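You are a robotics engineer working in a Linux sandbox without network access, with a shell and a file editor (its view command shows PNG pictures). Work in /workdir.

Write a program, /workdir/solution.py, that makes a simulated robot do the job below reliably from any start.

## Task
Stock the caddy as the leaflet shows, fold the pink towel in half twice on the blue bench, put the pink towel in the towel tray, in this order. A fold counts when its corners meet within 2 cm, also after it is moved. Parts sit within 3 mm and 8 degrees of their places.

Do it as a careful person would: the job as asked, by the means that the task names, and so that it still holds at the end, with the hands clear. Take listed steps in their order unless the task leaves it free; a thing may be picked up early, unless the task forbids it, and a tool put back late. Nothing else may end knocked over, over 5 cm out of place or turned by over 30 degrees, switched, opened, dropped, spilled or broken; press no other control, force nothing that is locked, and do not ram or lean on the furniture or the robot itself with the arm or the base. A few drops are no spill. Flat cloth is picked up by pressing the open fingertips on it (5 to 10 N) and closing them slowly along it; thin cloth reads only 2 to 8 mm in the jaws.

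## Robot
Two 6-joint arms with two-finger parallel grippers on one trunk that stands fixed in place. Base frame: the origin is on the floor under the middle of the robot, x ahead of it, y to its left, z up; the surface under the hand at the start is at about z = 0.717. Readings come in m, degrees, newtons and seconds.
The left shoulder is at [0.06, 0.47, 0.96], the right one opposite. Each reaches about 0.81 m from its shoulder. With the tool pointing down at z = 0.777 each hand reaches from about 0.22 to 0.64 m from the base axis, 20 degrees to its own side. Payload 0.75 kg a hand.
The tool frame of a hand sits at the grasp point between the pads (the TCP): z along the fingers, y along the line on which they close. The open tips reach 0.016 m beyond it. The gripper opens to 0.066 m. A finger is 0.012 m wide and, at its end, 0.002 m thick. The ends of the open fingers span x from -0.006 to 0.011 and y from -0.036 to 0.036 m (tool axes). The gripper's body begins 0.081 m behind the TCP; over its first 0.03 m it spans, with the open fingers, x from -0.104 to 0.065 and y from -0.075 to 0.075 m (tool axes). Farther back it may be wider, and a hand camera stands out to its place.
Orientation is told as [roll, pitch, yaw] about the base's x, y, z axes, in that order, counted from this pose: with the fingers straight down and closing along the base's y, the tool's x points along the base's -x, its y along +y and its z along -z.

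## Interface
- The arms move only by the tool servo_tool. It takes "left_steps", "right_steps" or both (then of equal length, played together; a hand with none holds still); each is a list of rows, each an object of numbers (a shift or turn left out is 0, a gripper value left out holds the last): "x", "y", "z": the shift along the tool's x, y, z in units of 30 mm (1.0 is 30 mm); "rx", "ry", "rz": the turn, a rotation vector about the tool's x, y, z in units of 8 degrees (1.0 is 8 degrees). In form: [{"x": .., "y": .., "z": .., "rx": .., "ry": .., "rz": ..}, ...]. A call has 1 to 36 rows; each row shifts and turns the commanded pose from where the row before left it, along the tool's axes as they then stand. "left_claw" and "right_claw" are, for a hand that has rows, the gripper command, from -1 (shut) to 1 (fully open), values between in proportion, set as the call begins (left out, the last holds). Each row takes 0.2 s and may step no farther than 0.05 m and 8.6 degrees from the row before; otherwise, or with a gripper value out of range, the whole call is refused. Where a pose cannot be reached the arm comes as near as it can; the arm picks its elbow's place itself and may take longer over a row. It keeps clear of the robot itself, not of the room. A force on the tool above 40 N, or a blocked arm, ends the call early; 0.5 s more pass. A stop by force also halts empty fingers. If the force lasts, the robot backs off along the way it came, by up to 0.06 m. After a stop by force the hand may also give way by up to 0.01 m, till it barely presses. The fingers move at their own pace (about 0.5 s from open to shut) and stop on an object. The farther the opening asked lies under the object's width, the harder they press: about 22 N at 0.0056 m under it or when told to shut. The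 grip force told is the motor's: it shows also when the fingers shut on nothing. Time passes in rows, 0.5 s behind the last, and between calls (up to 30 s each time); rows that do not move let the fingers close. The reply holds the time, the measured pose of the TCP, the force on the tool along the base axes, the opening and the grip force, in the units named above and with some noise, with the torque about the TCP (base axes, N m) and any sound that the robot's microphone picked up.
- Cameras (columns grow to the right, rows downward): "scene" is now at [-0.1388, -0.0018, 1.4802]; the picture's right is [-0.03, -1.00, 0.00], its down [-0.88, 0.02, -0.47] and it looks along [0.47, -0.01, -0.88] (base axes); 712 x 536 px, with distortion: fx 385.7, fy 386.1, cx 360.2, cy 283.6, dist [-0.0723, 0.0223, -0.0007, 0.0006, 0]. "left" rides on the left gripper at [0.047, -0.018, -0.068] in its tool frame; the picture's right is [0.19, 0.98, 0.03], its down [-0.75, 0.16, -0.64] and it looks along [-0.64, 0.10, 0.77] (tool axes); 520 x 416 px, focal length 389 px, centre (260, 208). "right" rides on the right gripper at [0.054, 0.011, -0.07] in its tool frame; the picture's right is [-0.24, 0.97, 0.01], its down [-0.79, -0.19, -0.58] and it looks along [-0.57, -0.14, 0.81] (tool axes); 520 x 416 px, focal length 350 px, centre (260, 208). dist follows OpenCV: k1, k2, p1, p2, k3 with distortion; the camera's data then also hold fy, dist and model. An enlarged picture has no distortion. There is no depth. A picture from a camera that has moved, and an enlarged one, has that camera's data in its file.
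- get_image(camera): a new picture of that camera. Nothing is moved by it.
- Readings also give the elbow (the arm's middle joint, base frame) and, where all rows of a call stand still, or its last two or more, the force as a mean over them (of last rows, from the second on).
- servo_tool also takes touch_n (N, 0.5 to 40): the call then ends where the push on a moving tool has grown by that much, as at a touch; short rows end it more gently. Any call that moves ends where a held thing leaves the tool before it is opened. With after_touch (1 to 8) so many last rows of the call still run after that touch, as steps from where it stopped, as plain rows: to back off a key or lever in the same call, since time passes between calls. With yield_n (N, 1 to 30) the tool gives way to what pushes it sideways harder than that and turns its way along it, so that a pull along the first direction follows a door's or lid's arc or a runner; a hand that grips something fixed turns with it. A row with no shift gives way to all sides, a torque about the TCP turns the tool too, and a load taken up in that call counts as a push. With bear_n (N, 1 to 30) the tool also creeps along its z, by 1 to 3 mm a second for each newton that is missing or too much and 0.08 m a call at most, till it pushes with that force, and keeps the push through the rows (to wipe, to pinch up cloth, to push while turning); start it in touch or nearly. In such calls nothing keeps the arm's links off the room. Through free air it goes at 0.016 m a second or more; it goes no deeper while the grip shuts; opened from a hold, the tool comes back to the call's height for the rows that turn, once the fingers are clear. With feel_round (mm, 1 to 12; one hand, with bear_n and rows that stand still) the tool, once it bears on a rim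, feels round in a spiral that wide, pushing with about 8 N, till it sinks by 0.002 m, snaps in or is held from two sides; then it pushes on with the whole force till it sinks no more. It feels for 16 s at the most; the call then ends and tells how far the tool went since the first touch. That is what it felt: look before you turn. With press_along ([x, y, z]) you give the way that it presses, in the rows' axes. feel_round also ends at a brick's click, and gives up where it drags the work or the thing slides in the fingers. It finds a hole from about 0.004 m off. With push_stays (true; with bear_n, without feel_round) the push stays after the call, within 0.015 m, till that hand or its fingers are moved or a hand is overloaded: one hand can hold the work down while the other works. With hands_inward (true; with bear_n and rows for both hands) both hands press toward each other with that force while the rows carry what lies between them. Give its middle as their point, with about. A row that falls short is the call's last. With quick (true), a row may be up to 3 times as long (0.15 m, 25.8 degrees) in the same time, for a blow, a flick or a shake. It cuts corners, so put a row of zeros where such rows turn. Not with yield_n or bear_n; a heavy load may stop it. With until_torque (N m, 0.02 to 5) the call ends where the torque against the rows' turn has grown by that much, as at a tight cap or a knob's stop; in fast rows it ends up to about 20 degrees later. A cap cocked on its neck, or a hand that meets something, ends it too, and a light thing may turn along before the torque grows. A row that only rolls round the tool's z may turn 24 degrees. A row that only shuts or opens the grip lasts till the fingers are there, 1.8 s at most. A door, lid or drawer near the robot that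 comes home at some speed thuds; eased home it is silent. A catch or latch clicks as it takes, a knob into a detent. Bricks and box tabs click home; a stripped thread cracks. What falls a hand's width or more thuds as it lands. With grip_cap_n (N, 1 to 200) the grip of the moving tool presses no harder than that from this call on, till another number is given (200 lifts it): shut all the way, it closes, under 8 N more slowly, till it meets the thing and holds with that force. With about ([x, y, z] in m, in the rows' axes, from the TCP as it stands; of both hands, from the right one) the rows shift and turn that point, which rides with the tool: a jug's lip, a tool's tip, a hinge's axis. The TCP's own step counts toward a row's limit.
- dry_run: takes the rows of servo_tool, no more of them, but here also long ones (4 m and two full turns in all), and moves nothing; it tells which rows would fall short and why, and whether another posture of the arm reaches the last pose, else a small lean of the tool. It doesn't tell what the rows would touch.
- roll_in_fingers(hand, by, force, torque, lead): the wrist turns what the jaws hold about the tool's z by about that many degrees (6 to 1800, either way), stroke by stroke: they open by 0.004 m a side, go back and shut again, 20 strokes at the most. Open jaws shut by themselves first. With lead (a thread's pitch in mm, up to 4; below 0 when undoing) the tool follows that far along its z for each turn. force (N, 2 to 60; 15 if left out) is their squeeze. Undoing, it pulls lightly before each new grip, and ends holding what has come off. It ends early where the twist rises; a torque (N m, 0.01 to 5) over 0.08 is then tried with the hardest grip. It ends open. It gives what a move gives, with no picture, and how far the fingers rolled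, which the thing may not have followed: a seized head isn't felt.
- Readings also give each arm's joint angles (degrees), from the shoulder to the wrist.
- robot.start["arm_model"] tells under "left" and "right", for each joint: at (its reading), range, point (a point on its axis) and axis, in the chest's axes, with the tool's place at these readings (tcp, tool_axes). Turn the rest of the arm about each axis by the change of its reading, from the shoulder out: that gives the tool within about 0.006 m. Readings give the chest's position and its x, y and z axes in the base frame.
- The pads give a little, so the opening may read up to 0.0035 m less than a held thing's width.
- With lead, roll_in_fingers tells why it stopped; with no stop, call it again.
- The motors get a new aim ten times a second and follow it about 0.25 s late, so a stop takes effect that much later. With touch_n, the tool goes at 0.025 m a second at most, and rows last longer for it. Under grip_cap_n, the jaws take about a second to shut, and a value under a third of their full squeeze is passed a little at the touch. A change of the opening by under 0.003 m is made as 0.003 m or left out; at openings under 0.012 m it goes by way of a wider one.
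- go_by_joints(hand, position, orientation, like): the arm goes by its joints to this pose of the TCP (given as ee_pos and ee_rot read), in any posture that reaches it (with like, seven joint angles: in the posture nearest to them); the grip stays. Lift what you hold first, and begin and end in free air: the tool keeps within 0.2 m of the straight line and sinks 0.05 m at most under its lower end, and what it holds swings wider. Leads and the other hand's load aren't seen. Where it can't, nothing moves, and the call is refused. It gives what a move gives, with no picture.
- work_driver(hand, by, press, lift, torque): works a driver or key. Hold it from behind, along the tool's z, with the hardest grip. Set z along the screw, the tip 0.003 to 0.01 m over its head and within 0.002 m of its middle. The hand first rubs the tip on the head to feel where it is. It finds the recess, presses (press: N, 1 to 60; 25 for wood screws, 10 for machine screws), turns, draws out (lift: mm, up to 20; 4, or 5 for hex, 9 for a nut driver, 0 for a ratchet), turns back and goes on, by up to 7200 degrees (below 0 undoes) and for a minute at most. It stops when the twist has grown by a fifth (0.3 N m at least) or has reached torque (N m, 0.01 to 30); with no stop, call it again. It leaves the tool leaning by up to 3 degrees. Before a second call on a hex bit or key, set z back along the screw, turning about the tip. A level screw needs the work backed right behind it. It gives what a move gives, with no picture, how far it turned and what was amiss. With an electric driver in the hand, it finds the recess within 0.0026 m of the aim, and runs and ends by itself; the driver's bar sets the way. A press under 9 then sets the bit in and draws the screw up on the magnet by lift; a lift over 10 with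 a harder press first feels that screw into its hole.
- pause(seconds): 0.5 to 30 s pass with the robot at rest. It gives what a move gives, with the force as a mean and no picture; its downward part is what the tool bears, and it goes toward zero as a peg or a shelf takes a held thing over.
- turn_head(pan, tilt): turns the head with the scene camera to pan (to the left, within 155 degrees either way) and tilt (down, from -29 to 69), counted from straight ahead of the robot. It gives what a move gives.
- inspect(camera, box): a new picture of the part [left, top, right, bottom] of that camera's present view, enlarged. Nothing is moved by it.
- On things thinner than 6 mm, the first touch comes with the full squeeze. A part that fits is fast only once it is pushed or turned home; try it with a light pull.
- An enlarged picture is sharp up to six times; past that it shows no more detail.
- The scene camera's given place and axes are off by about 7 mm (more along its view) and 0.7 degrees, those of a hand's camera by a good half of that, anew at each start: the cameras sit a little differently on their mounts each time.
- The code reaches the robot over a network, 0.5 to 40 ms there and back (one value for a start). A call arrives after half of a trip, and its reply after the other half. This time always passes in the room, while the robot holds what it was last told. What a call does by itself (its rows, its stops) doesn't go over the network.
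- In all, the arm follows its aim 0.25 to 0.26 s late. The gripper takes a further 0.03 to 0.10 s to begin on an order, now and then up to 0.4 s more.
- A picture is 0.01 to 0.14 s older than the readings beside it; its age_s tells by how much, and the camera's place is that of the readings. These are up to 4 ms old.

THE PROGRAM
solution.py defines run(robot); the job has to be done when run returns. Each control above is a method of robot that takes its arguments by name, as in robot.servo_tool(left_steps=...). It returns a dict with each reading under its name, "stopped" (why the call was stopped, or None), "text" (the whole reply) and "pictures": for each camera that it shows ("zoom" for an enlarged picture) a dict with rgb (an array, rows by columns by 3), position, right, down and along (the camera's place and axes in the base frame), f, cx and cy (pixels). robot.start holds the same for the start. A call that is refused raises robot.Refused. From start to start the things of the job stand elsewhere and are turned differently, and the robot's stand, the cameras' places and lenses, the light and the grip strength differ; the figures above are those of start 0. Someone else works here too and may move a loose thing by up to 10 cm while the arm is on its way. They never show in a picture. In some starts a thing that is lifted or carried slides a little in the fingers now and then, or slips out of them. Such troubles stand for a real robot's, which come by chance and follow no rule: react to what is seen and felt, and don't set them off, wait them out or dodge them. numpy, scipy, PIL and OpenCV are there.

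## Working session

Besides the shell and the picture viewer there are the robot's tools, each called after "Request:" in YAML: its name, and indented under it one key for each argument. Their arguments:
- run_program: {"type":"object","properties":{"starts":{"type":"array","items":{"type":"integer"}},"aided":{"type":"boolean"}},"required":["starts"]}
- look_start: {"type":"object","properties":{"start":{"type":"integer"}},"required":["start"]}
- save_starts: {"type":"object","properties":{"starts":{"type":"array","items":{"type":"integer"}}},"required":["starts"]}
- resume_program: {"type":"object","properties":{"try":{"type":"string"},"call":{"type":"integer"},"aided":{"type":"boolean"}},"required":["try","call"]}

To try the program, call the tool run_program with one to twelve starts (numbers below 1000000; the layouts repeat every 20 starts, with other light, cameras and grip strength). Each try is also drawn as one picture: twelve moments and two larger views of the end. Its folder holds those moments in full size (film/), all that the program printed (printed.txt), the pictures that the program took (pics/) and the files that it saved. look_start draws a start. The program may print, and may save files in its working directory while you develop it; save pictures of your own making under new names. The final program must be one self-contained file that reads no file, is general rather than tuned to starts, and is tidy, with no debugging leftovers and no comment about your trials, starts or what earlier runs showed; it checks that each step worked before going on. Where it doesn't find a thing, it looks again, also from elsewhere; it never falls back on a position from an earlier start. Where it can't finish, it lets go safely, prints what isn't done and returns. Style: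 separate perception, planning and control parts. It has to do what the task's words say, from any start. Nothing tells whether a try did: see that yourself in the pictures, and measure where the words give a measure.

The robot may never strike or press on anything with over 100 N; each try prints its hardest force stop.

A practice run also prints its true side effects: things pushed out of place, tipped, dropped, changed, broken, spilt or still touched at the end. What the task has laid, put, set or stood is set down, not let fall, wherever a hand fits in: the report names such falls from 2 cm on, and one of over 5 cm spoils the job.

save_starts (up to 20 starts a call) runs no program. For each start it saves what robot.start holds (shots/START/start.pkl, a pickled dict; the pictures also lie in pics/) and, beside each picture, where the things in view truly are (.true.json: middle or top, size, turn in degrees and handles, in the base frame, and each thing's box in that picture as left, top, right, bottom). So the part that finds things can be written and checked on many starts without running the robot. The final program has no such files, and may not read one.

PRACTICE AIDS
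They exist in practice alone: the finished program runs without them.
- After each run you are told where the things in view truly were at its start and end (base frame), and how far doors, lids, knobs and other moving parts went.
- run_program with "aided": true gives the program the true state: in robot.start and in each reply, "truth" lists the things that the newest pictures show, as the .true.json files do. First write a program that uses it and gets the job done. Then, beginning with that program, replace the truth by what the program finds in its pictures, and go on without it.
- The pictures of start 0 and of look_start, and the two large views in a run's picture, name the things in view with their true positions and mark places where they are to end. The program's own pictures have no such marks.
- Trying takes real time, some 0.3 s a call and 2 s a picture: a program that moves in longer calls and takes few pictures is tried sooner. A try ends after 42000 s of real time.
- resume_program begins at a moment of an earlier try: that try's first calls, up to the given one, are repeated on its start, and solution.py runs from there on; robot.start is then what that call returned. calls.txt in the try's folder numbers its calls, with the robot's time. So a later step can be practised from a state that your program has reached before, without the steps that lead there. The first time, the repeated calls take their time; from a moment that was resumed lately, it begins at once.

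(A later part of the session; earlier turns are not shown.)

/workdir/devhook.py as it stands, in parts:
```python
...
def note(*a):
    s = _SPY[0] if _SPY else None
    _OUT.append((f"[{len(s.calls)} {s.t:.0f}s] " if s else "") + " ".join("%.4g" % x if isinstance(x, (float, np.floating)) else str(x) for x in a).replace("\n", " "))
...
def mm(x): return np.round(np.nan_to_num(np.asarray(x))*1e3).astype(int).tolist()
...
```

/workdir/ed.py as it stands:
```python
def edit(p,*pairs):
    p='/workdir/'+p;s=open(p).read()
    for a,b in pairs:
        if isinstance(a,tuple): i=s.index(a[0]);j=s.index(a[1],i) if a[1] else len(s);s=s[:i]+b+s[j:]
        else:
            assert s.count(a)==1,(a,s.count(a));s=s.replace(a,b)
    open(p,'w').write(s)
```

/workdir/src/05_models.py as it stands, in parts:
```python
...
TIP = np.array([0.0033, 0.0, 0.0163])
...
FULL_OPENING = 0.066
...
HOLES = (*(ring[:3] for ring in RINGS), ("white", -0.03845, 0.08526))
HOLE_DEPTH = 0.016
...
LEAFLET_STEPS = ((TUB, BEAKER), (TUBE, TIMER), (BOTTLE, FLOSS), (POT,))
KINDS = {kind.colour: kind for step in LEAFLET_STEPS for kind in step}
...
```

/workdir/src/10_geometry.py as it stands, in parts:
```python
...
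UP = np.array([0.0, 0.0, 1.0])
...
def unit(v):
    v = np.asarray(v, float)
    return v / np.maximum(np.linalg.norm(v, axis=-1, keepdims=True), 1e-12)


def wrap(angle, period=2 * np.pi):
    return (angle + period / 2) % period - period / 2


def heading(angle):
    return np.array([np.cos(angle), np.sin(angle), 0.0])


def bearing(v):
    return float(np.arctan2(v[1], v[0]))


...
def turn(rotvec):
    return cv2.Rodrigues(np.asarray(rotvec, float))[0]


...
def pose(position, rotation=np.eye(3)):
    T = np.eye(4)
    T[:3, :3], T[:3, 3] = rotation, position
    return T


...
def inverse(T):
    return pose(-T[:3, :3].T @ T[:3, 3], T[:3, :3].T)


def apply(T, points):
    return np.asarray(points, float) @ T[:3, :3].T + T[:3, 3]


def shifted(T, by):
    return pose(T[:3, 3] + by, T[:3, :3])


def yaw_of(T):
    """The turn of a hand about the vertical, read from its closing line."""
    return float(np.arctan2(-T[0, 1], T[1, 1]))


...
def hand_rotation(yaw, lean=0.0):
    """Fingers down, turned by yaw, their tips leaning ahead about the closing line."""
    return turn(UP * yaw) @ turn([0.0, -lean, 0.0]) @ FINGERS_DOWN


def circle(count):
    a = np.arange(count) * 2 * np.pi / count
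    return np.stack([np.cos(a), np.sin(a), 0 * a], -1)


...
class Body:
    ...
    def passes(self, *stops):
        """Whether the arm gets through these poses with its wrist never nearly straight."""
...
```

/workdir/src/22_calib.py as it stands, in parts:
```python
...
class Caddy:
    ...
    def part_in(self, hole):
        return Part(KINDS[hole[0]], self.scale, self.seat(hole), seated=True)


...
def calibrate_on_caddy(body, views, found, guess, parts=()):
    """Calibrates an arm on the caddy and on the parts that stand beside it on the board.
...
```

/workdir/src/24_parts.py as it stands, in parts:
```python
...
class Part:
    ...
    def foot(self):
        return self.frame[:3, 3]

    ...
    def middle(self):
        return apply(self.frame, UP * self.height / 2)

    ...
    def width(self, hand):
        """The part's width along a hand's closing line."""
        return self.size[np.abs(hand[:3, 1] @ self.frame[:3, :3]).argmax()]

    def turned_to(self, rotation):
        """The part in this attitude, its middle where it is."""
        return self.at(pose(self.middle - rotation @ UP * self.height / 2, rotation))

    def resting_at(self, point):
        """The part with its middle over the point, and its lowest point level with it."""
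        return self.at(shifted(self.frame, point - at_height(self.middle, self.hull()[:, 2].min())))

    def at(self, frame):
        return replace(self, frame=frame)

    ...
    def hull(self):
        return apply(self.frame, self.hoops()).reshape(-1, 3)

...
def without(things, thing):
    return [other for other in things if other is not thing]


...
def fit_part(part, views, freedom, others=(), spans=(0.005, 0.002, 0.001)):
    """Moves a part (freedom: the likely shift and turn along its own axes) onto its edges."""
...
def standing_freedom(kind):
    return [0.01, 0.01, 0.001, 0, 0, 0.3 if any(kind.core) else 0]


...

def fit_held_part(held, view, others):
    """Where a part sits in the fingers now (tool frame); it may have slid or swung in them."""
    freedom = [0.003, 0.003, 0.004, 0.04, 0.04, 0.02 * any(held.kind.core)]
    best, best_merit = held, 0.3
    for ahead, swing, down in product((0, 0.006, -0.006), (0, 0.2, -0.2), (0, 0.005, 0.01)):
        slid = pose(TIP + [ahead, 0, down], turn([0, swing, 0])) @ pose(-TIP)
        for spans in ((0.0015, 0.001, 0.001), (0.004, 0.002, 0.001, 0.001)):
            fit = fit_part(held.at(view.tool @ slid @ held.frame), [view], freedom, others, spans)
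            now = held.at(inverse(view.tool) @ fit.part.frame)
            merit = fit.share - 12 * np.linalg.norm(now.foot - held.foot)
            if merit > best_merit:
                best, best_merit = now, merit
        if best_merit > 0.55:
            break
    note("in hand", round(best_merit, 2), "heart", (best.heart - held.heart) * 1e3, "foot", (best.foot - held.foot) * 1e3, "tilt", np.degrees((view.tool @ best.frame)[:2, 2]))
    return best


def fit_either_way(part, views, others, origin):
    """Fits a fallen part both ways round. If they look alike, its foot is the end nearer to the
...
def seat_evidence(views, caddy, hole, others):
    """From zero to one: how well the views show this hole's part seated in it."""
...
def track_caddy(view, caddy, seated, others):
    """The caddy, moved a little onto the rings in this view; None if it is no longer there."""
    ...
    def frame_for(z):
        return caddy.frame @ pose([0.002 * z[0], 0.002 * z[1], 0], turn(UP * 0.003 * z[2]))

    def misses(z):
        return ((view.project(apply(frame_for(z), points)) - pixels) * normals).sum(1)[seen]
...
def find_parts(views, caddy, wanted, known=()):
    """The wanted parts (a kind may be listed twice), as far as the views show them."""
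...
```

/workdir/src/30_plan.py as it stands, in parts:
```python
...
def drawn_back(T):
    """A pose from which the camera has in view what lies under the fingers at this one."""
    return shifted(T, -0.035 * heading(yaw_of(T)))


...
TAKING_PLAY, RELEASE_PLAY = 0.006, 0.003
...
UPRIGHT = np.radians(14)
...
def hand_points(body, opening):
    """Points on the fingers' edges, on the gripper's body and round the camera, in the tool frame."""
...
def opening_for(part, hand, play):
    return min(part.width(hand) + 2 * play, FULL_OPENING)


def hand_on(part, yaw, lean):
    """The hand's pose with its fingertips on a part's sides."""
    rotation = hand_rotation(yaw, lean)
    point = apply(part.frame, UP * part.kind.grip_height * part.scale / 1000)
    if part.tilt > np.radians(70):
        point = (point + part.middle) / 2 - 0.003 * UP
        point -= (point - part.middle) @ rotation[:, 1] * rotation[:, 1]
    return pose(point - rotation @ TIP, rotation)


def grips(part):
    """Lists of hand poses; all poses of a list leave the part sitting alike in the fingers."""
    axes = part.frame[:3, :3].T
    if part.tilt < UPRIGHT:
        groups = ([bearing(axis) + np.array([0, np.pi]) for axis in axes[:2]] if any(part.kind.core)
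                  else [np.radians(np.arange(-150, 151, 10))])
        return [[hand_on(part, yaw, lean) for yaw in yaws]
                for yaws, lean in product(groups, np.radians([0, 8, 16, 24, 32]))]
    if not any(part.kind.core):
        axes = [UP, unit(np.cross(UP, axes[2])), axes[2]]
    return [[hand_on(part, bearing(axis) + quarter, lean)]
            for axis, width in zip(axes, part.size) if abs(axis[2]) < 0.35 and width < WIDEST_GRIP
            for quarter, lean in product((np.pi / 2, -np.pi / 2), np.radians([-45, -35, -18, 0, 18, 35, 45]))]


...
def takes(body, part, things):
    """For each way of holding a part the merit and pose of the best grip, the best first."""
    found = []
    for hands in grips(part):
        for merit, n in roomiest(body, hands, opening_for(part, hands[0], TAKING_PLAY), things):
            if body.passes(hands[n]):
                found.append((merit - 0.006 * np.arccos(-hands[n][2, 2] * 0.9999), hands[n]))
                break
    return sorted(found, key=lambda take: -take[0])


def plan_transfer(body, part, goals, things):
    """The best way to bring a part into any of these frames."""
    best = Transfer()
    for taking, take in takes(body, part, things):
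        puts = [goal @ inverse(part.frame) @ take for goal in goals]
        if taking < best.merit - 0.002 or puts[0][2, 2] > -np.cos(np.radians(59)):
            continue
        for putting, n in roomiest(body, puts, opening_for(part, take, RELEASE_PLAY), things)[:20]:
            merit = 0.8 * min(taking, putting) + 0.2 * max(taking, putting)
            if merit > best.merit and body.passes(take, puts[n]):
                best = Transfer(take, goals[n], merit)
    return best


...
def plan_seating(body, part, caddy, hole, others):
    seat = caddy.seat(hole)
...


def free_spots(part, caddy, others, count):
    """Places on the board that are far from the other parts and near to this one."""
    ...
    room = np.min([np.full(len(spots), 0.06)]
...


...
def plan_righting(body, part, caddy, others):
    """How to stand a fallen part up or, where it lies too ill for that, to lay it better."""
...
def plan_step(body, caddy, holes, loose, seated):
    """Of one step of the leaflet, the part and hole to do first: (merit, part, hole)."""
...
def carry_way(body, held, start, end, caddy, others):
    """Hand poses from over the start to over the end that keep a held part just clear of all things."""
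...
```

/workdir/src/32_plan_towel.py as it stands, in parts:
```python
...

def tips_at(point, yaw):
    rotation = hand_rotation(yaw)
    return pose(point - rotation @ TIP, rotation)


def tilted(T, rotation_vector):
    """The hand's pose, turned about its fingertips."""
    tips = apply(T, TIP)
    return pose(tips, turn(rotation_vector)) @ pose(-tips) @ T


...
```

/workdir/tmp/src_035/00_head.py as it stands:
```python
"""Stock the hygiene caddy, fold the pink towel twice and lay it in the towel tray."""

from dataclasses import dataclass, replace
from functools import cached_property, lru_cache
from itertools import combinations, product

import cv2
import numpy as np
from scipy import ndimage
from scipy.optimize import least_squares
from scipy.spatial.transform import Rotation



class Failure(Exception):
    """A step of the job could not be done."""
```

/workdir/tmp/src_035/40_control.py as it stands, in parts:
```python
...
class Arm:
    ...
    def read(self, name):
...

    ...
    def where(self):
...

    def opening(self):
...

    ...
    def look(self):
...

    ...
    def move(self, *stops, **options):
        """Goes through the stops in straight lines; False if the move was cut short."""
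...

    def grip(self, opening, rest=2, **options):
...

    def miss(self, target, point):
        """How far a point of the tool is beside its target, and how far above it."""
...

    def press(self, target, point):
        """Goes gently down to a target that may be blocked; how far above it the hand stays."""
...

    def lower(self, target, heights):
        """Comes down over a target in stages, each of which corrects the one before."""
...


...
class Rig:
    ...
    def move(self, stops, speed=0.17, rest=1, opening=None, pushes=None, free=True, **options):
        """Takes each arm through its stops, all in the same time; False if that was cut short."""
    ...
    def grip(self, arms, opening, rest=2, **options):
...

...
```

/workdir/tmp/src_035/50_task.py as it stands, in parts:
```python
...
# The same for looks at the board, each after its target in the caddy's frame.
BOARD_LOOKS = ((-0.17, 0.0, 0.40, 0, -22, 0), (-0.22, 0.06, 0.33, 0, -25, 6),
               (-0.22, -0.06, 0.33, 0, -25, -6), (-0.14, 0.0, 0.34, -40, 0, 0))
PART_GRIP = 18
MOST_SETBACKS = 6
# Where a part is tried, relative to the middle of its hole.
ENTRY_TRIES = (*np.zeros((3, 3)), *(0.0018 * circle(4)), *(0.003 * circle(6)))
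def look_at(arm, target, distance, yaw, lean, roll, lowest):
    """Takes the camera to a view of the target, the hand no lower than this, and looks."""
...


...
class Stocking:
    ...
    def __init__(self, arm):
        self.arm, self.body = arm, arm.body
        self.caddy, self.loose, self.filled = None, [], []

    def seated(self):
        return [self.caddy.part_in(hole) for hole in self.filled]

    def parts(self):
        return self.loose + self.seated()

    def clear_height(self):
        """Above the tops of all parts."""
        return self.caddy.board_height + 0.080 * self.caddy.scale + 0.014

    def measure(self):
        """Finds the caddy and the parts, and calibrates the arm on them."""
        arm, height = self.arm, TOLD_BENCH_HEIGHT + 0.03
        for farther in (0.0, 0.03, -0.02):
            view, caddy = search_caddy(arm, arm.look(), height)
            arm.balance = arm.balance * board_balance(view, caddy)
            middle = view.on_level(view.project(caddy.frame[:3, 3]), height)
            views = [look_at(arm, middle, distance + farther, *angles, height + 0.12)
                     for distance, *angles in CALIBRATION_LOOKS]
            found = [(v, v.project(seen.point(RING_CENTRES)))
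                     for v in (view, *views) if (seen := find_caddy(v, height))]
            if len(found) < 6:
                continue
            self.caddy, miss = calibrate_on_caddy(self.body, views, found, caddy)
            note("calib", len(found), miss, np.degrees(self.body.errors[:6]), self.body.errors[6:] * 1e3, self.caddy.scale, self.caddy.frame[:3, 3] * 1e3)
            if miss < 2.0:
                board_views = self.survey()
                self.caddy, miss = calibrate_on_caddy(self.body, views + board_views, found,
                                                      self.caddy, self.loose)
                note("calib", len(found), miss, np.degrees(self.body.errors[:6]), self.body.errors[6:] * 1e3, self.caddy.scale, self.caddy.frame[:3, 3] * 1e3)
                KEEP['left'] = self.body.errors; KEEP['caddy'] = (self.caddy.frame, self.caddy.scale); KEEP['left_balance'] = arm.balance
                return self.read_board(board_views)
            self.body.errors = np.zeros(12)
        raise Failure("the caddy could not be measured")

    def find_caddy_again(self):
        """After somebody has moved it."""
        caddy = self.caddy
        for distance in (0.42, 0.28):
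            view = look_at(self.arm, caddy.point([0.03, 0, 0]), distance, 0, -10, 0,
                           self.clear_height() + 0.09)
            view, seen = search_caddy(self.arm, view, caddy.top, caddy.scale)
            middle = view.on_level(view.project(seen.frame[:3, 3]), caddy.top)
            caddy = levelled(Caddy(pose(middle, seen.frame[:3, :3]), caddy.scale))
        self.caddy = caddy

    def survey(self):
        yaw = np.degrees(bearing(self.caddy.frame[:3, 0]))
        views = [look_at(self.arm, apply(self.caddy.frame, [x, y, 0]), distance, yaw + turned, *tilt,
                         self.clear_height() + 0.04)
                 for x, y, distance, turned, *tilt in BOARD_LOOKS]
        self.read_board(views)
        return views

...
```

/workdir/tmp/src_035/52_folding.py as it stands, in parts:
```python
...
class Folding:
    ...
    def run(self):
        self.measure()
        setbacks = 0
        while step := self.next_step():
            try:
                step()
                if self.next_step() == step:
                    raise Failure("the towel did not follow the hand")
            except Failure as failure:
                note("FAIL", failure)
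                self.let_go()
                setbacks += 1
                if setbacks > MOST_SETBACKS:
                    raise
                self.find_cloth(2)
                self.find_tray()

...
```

View /workdir/tmp/m.png

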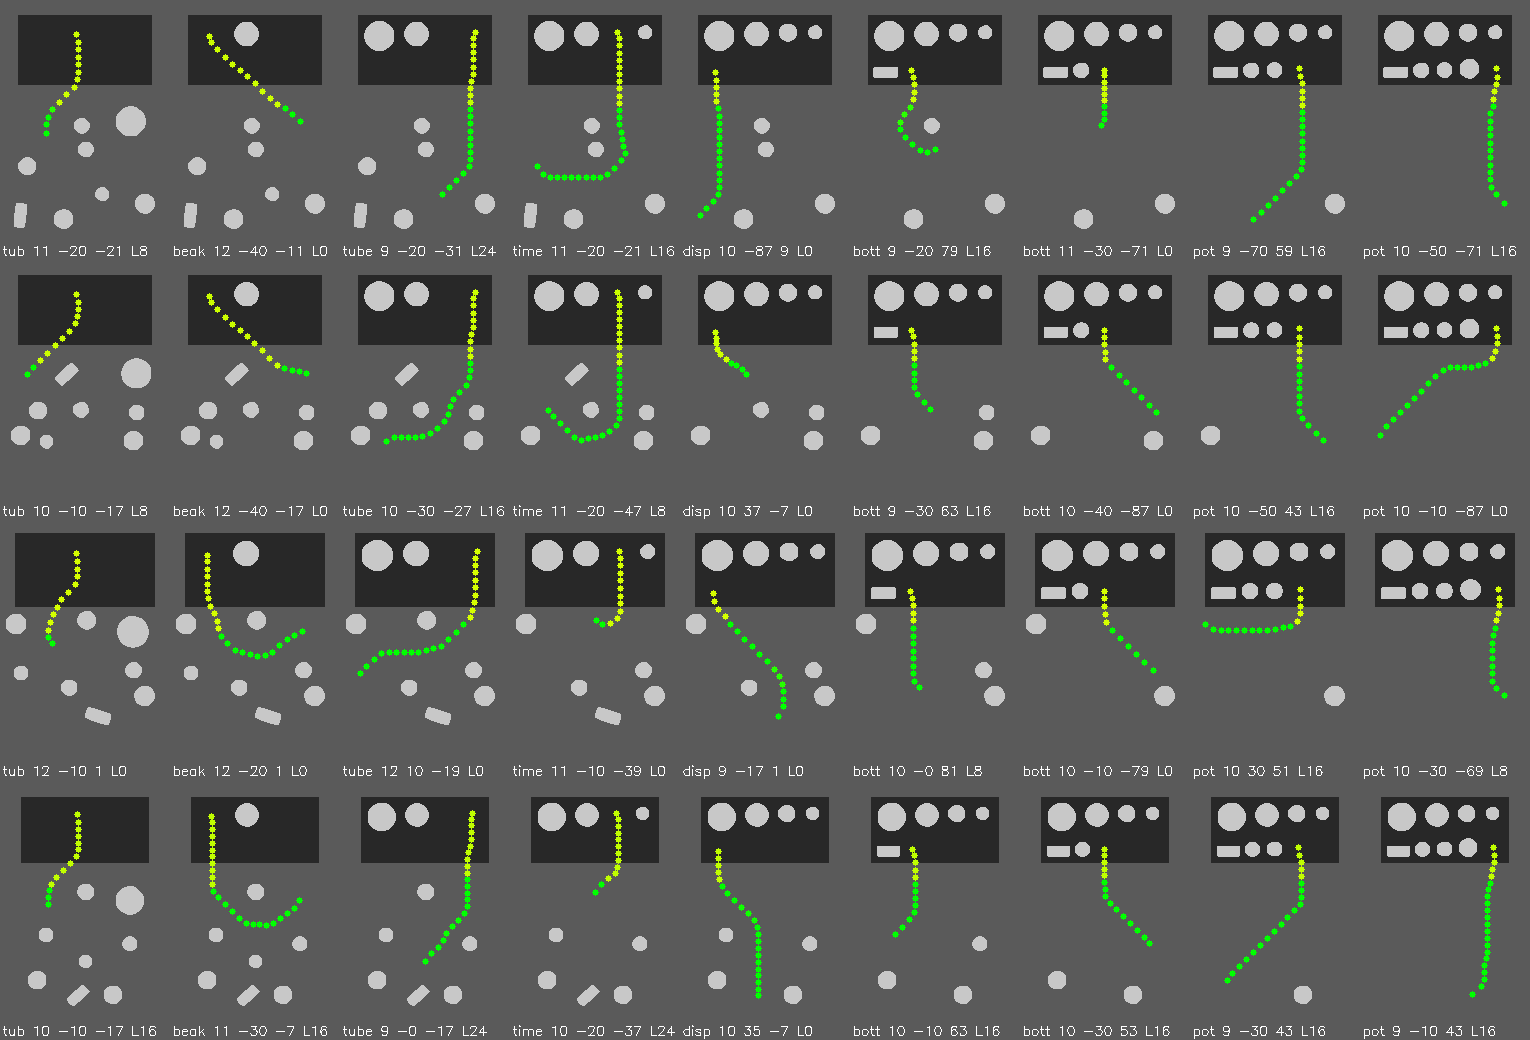

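```bash
cd /workdir && python3 - <<'E'
from ed import edit
edit('src/32_plan_towel.py',(('def tips_at(','def tilted('),''))
edit('src/10_geometry.py',('def circle(count):','''def tips_at(point, yaw, lean=0.0):
    rotation = hand_rotation(yaw, lean)
    return pose(point - rotation @ TIP, rotation)


def plumb(T):
    """The hand's pose, turned about its fingertips until the fingers point straight down."""
    return tips_at(apply(T, TIP), yaw_of(T))


def circle(count):'''))
edit('src/30_plan.py',(('    rotation = hand_rotation(yaw, lean)\n    point = apply(part.frame','def grips'),'''    point = apply(part.frame, UP * part.kind.grip_height * part.scale / 1000)
    if part.tilt > np.radians(70):
        point = part.middle + (point - part.middle) @ heading(yaw) * heading(yaw) / 2 - 0.003 * UP
    return tips_at(point, yaw, lean)


'''),("body.passes(hands[n])","body.passes(plumb(hands[n]), hands[n])"),
("body.passes(take, puts[n])","body.passes(take, puts[n], plumb(puts[n]))"))
edit('src/24_parts.py',('def fit_held_part','''def centred(held):
    """A part (tool frame) as the shut jaws have squared it between them."""
    axes, across = held.frame[:3, :3], held.frame[1, :3]
    most = np.abs(across).argmax()
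    pressed = unit(axes @ (across * (np.eye(3)[most] if any(held.kind.core) or most == 2 else [1, 1, 0])))
    held = held.turned_to(turn(np.cross(pressed, [0, 1, 0])) @ axes)
    return held.at(shifted(held.frame, [0, -held.middle[1], 0]))


def fit_held_part'''))
edit('src/50_task.py',
(("BOARD_LOOKS = ","PART_GRIP"),'''CADDY_LOOK = (0.0, 0.0, 0.27, -10, -8, 0)
BOARD_LOOKS = ((-0.17, 0.0, 0.40, 0, -22, 0), (-0.22, 0.06, 0.33, 0, -25, 6),
               (-0.22, -0.06, 0.33, 0, -25, -6), (-0.14, 0.0, 0.34, -40, 0, 0))
FURTHER_LOOKS = ((-0.2, 0.06, 0.33, 60, -5, 0), (0.03, 0.0, 0.33, 70, -10, 0),
                 (-0.05, -0.18, 0.33, -20, -20, 0), (-0.2, -0.18, 0.33, -60, -20, 0))
'''),
("MOST_SETBACKS = 6","MOST_SETBACKS = 12"),
("        self.caddy, self.loose, self.filled = None, [], []\n","""        self.caddy, self.loose, self.filled = None, [], []
        # The part in the hand (tool frame), and where its foot last was.
        self.held, self.last_foot = None, np.zeros(3)
"""),
(("    def seated(self):","    def parts(self)"),'''    def seated(self, but=None):
        return [self.caddy.part_in(hole) for hole in without(self.filled, but)]

'''),
("""                self.caddy, miss = calibrate_on_caddy(self.body, views + board_views, found,
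                                                      self.caddy, self.loose)""","""                self.caddy, miss = calibrate_on_caddy(self.body, views + board_views, found, self.caddy,
                                                      list(filter(self.stands_on_board, self.loose)))"""),
("    def measure(self):",'''    def stands_on_board(self, part):
        return part.tilt < 0.07 and abs(part.foot[2] - self.caddy.board_height) < 0.005

    def measure(self):'''),
(("    def survey(self):",None),'''    def look(self, x, y, distance, turned, lean, roll):
        yaw = np.degrees(bearing(self.caddy.frame[:3, 0])) + turned
        return look_at(self.arm, apply(self.caddy.frame, [x, y, 0]), distance, yaw, lean, roll,
                       self.clear_height() + 0.04)

    def survey(self):
        """Sees anew where the caddy and all parts are; returns the views of the board."""
        close = self.look(*CADDY_LOOK)
        self.caddy = track_caddy(close, self.caddy, self.seated(), self.loose) or self.find_caddy_again()
        views = []
        for looks in (BOARD_LOOKS, FURTHER_LOOKS):
            views += [self.look(*how) for how in looks]
            self.read_board([close, *views])
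            if len(self.parts()) == len(HOLES):
                break
        return views

    def read_board(self, views):
        self.filled = [hole for hole in HOLES if seat_evidence(views, self.caddy, hole, self.seated(hole))
                       > (0.45 if hole in self.filled else 0.72)]
        wanted = [KINDS[hole[0]] for hole in HOLES if hole not in self.filled]
        self.loose = find_parts(views, self.caddy, wanted, self.seated())
        note("BOARD", len(self.filled), len(self.loose), [(p.kind.colour, round(np.degrees(p.tilt)), mm(p.middle)) for p in self.loose if not self.stands_on_board(p)])

    def over(self, T):
        """The pose, lifted until the whole hand is clear of the parts' tops."""
        lowest = apply(T, hand_points(self.body, FULL_OPENING))[:, 2].min()
        return shifted(T, UP * max(0.0, self.clear_height() - lowest))

    def run(self):
        self.measure()
        for _ in range(len(HOLES) + MOST_SETBACKS):
            try:
                self.work_on(self.open_holes())
                if not self.open_holes():
                    return self.check_all()
            except Failure as failure:
                note("FAIL", failure)
                self.let_go()
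                self.survey()
                if not self.open_holes():
                    return
        raise Failure("the " + KINDS[self.open_holes()[0][0]].name + " could not be seated")

    def open_holes(self):
        """The empty holes of the leaflet's first step that has any."""
        steps = ([hole for hole in HOLES if KINDS[hole[0]] in step and hole not in self.filled]
                 for step in LEAFLET_STEPS)
        return next(filter(None, steps), [])

    def work_on(self, holes):
        """Fills one of these holes or, if a part for them has fallen over, rights that."""
        due = [part for part in self.loose if any(part.kind.colour == hole[0] for hole in holes)]
        strays = [part for part in due if not self.stands_on_board(part)]
        if strays:
            due = [self.examine(strays[0])]
            if due[0].tilt >= UPRIGHT:
                return self.set_right(due[0])
        if not due:
            raise Failure("a part was not found")
        others = [part for part in self.parts() if part not in due]
        self.seat(*plan_step(self.body, self.caddy, holes, due, others)[1:])

    def examine(self, part):
        """Looks at a stray part from close by, from both of its ends and from a side."""
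        natural = bearing(part.middle - self.body.chain.shoulder)
        turns = np.clip(wrap(bearing(part.frame[:3, 2]) - natural + np.array([0, np.pi])), -2.2, 2.2)
        views = [look_at(self.arm, part.middle, 0.23, np.degrees(natural + turned), 0, 0, self.clear_height() + 0.03)
                 for turned in np.linspace(*turns, 3)]
        self.loose.remove(part)
        fit = fit_either_way(part, views, self.parts(), self.last_foot)
        if fit.share < 0.45:
            raise Failure(f"the {part.kind.name} is not where it was")
        self.loose.append(fit.part)
        return fit.part

    def set_right(self, part):
        self.loose.remove(part)
        plan = plan_righting(self.body, part, self.caddy, self.parts())
        self.take(part, plan)
        self.put_down(plan.goal)

    def seat(self, part, hole):
        self.loose.remove(part)
        part = self.approach(part, plan_seating(self.body, part, self.caddy, hole, self.parts()))
        plan = plan_seating(self.body, part, self.caddy, hole, self.parts())
        in_caddy = inverse(self.caddy.frame) @ plan.goal
        self.take(part, plan)
        self.carry(plan.goal)
        self.aim(in_caddy)
        self.enter(self.caddy.frame @ in_caddy)
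        self.set_down(self.caddy.frame @ in_caddy)
        self.check_seat(hole)

    def approach(self, part, plan):
        """The part as it is seen from close by."""
        hand = tips_at(part.middle, 0.0) if plan.take is None else plan.take
        self.arm.move(self.over(drawn_back(hand)), rest=3, opening=FULL_OPENING)
        fit = fit_part(part, [self.arm.look()], standing_freedom(part.kind), self.parts())
        note(part.kind.name, "hover", fit.agreeing, fit.sought, (fit.part.foot - part.foot) * 1e3)
        if fit.share < 0.4:
            raise Failure(f"the {part.kind.name} is not where it was")
        return fit.part

    def take(self, part, plan):
        arm, hand = self.arm, plan.take
        if plan.merit < -0.012:
            raise Failure(f"the fingers cannot get at the {part.kind.name}")
        note("PLAN", part.kind.colour, mm(plan.merit), [np.degrees([yaw_of(T), np.arcsin(T[:3, 2] @ heading(yaw_of(T)))]).round() for T in (hand, plan.goal @ inverse(part.frame) @ hand)], round(np.degrees(part.tilt)), round(np.degrees(part.at(plan.goal).tilt)))
        by_way = [self.over(plumb(hand))] if part.tilt >= UPRIGHT else []
        arm.move(*by_way, self.over(hand), opening=opening_for(part, hand, TAKING_PLAY))
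        over = part.hull()[:, 2].max() + 0.005 - apply(hand, TIP)[2]
        if not arm.lower(hand, (over + 0.012, over, 0.007, 0.0)) or arm.miss(hand, TIP)[1] > 0.007:
            raise Failure(f"the fingers did not get round the {part.kind.name}")
        note("at grasp", np.array(arm.miss(hand, TIP)) * 1e3)
        arm.grip(0.0, rest=4, grip_cap_n=PART_GRIP)
        self.held = centred(part.at(inverse(arm.where()) @ part.frame))
        self.check_hold()

    def holds(self):
        return self.held is not None and -0.005 < self.arm.opening() - self.held.width(np.eye(4)) < 0.003

    def check_hold(self):
        if not self.holds():
            raise Failure(f"the {self.held.kind.name} is not in the hand")
        self.last_foot = apply(self.arm.where(), self.held.foot)

    def see_in_hand(self, in_hole=False):
        self.check_hold()
        view = self.arm.look()
        self.held = fit_held_part(replace(self.held, seated=in_hole), view, self.parts())
        return view

    def hand_for(self, goal, above=0.0):
        """The hand's pose with the held part in this frame, or so far above it."""
        return shifted(goal @ inverse(self.held.frame), UP * above)

    def carry(self, goal):
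        way = carry_way(self.body, self.held, self.arm.where(), self.hand_for(goal), self.caddy, self.parts())
        for piece in (way[:1], *np.array_split(way[1:], len(way) // 6)):
            whole = self.arm.move(*piece, speed=0.08)
            note("way", np.array(self.arm.miss(piece[-1], self.held.foot)) * 1e3)
            self.check_hold()
            if not whole:
                raise Failure(f"the {self.held.kind.name} met something on its way")

    def aim(self, in_caddy):
        """Sees, from over the hole, how the part sits in the hand and where exactly the caddy is."""
        over = self.hand_for(self.caddy.frame @ in_caddy, HOLE_DEPTH * self.caddy.scale + 0.026)
        self.arm.move(over, speed=0.05, rest=3)
        view = self.see_in_hand()
        caddy = track_caddy(view, self.caddy, self.seated(),
                            [self.held.at(view.tool @ self.held.frame), *self.loose])
        if caddy is None:
            raise Failure("the caddy is not where it was")
        self.caddy = caddy

    def enter(self, goal):
        """Brings the part's foot into the mouth of its hole; on the rim, lifts and tries again."""
        arm, depth = self.arm, HOLE_DEPTH * self.caddy.scale
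        for aside in ENTRY_TRIES:
            arm.lower(shifted(self.hand_for(goal, depth), aside), (0.013,))
            self.see_in_hand()
            rim = shifted(self.hand_for(goal, depth), aside)
            arm.lower(rim, (0.004,))
            for _ in range(3):
                self.check_hold()
                short = arm.press(shifted(rim, -0.007 * UP), self.held.foot)
                note("entering", (apply(arm.where(), self.held.foot) - apply(rim, self.held.foot)) * 1e3, arm.read("force"))
                if short < 0.003:
                    break
            self.see_in_hand(in_hole=True)
            if apply(arm.where(), self.held.foot)[2] < self.caddy.top - 0.004:
                return
            arm.move(shifted(arm.where(), 0.022 * UP), speed=0.05)
        raise Failure(f"the {self.held.kind.name} does not go into its hole")

    def set_down(self, goal):
        """Lowers the part until it stands, and leaves it."""
        arm, held, home = self.arm, self.held, self.hand_for(goal)
        for _ in range(4):
            short = arm.press(shifted(home, -0.002 * UP), held.foot)
            note("home", (apply(arm.where(), held.foot) - apply(home, held.foot)) * 1e3, arm.read("force"))
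            if short < 0.004:
                break
        self.held, self.last_foot = None, goal[:3, 3]
        arm.grip(opening_for(held, np.eye(4), RELEASE_PLAY), rest=3)
        arm.move(shifted(home, UP * 0.012), speed=0.04)
        arm.move(self.over(home), speed=0.08)

    def put_down(self, goal):
        """Brings the held part to a place on the board."""
        self.carry(goal)
        self.see_in_hand()
        self.arm.lower(self.hand_for(goal), (0.005,))
        self.loose.append(self.held.at(goal))
        self.set_down(goal)
        self.arm.move(self.over(plumb(self.arm.where())), opening=FULL_OPENING)

    def check_seat(self, hole):
        self.arm.move(drawn_back(self.arm.where()), rest=4, opening=FULL_OPENING)
        if seat_evidence([self.arm.look()], self.caddy, hole, self.parts()) < 0.65:
            raise Failure(f"the {KINDS[hole[0]].name} does not sit in its hole")
        self.filled.append(hole)

    def check_all(self):
        view = self.look(*CADDY_LOOK)
        if any(seat_evidence([view], self.caddy, hole, self.seated(hole)) < 0.5 for hole in HOLES):
            raise Failure("a part no longer sits in its hole")

    def let_go(self):
        """Sets down what the hand still holds, and lifts the hand clear."""
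        arm = self.arm
        if self.holds():
            part = self.held.at(arm.where() @ self.held.frame)
            with suppress(Failure):
                self.put_down(part.resting_at(free_spots(part, self.caddy, self.parts(), 1)[0]).frame)
        self.held = None
        arm.grip(arm.opening() + 0.008)
        arm.move(shifted(self.over(arm.where()), 0.02 * UP), speed=0.08)
        arm.move(plumb(arm.where()), opening=FULL_OPENING)

'''),
("        self.caddy = caddy\n\n    def look(","        return caddy\n\n    def look("),
('''        """Above the tops of all parts."""
        return self.caddy.board_height + 0.080 * self.caddy.scale + 0.014''','''        """Above the tops of all parts."""
        tops = [part.hull()[:, 2].max() for part in (self.caddy.part_in(HOLES[0]), *self.loose)]
        return max(tops) + 0.014'''))
edit('src/00_head.py',("from dataclasses","from contextlib import suppress\nfrom dataclasses"))
edit('src/52_folding.py',("setbacks > MOST_SETBACKS","setbacks > MOST_SETBACKS // 2"))
E
./build.sh ex2.py && OMP_NUM_THREADS=1 timeout 250 python3 replay.py 012 2 | cut -c1-200 | tail -32
```

```text
(no output)
```

```bash
cd /workdir && ls && wc -l src/*.py && cat build.sh && cat ex2.py && cat run_main.py && cat devhook.py
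```

```text
__pycache__
allpics.py
an1.py
an10.py
an13.py
an14.py
an15.py
an16.py
an17.py
an18.py
an2.py
an3.py
an4.py
an5.py
an6.py
an7.py
an8.py
an9.py
build.sh
cache.py
calls.py
chk_tray.py
dev.py
devhook.py
ed.py
ex1.py
ex10.py
ex11.py
ex12.py
ex13.py
ex14.py
ex15.py
ex16.py
ex2.py
ex3.py
ex4.py
ex5.py
ex6.py
ex7.py
ex8.py
ex9.py
exbase.py
exc.py
exf1.py
exf2.py
lib.py
mkres.py
mont.py
pics
pics.py
plot.py
replay.py
res.py
ringdev.py
run_main.py
runs
shots
solution.py
src
start0
tl.py
tmp
tw.sh
var.py
    18 src/00_head.py
    94 src/05_models.py
   189 src/10_geometry.py
   104 src/20_view.py
   235 src/22_calib.py
   413 src/24_parts.py
   153 src/26_towel.py
   252 src/30_plan.py
   105 src/32_plan_towel.py
   185 src/40_control.py
   322 src/50_task.py
   277 src/52_folding.py
  2347 total
#!/bin/bash
# usage: build.sh [extra experiment file]
cd /workdir; cat src/*.py $1 devhook.py > solution.py; python3 -m py_compile solution.py
def run(robot):
    rig=Rig(robot)
    rig.right.move(parking_pose(rig.right.body))
    Stocking(rig.left).run()


def run(robot):
    rig = Rig(robot)
    rig.right.move(parking_pose(rig.right.body))
    stocking = Stocking(rig.left)
    stocking.run()
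    Folding(rig, stocking.caddy.board_height - BOARD_THICKNESS, stocking.parts()).run()
    rig.move({arm: [parking_pose(arm.body)] for arm in (rig.left, rig.right)})

# ---- development hooks (not part of the final program)
import pickle, time, traceback
np.set_printoptions(precision=4, suppress=True, linewidth=220, formatter={"float": lambda x: "%.3f" % x if abs(x) < 1 and _FINE[0] else "%.1f" % x})
_FINE = [False]
_OUT = []
_SPY = []
def note(*a):
    s = _SPY[0] if _SPY else None
    _OUT.append((f"[{len(s.calls)} {s.t:.0f}s] " if s else "") + " ".join("%.4g" % x if isinstance(x, (float, np.floating)) else str(x) for x in a).replace("\n", " "))
class Spy:
    def __init__(self, robot):
        self.r = robot; self.start = robot.start; self.Refused = robot.Refused; self.calls = []; self.t = 0; self.truth = robot.start.get("truth")
    def __getattr__(self, name):
        def call(**k):
            r = getattr(self.r, name)(**k)
            self.calls.append((name, k, r)); self.t = r.get("t", self.t); self.truth = r.get("truth") or self.truth
            if r.get("stopped") or "out of reach" in r["text"] or "sound" in r["text"]:
                note("!!", r.get("stopped"), {a: r[a] for a in r if "reach" in a or "sound" in a})
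            return r
        return call
def true(name):
    return [t for t in (_SPY[0].truth or []) if t["name"] == name] if _SPY else []
_run = run
def run(robot):
    spy = Spy(robot); _SPY[:] = [spy]; del _OUT[:]; t0 = time.time(); c0 = time.process_time()
    try:
        _run(spy)
    except Exception:
        note("EXC", traceback.format_exc().splitlines()[-1], [(f.name, f.line[:40]) for f in traceback.extract_tb(__import__("sys").exc_info()[2])[:1:-1]]); print(traceback.format_exc()[-60:])
    note("wall", time.time() - t0, "cpu", time.process_time() - c0)
    open("out.txt", "w").write("\n".join(_OUT) + "\n")
    pickle.dump(dict(start=spy.start, calls=spy.calls, keep=KEEP), open("log.pkl", "wb"))
KEEP = {}
def tc():
    t=true('pink towel')
    if t: KEEP['tc']=np.array(t[0]['own_corners'])+KEEP.get('off',0)
    return KEEP.get('tc',np.zeros((4,3))).copy()
def mm(x): return np.round(np.nan_to_num(np.asarray(x))*1e3).astype(int).tolist()
def gap4(X):
    c=tc();d=(c[[0,1,2]]-c[3])@np.array([X,np.cross(UP,X),UP]).T
    return 'x',mm(d[:,0]),'y',mm(d[:,1]),'xy',mm(max(np.linalg.norm((a-b)[:2]) for a in c for b in c)),'3d',mm(max(np.linalg.norm(a-b) for a in c for b in c))
```

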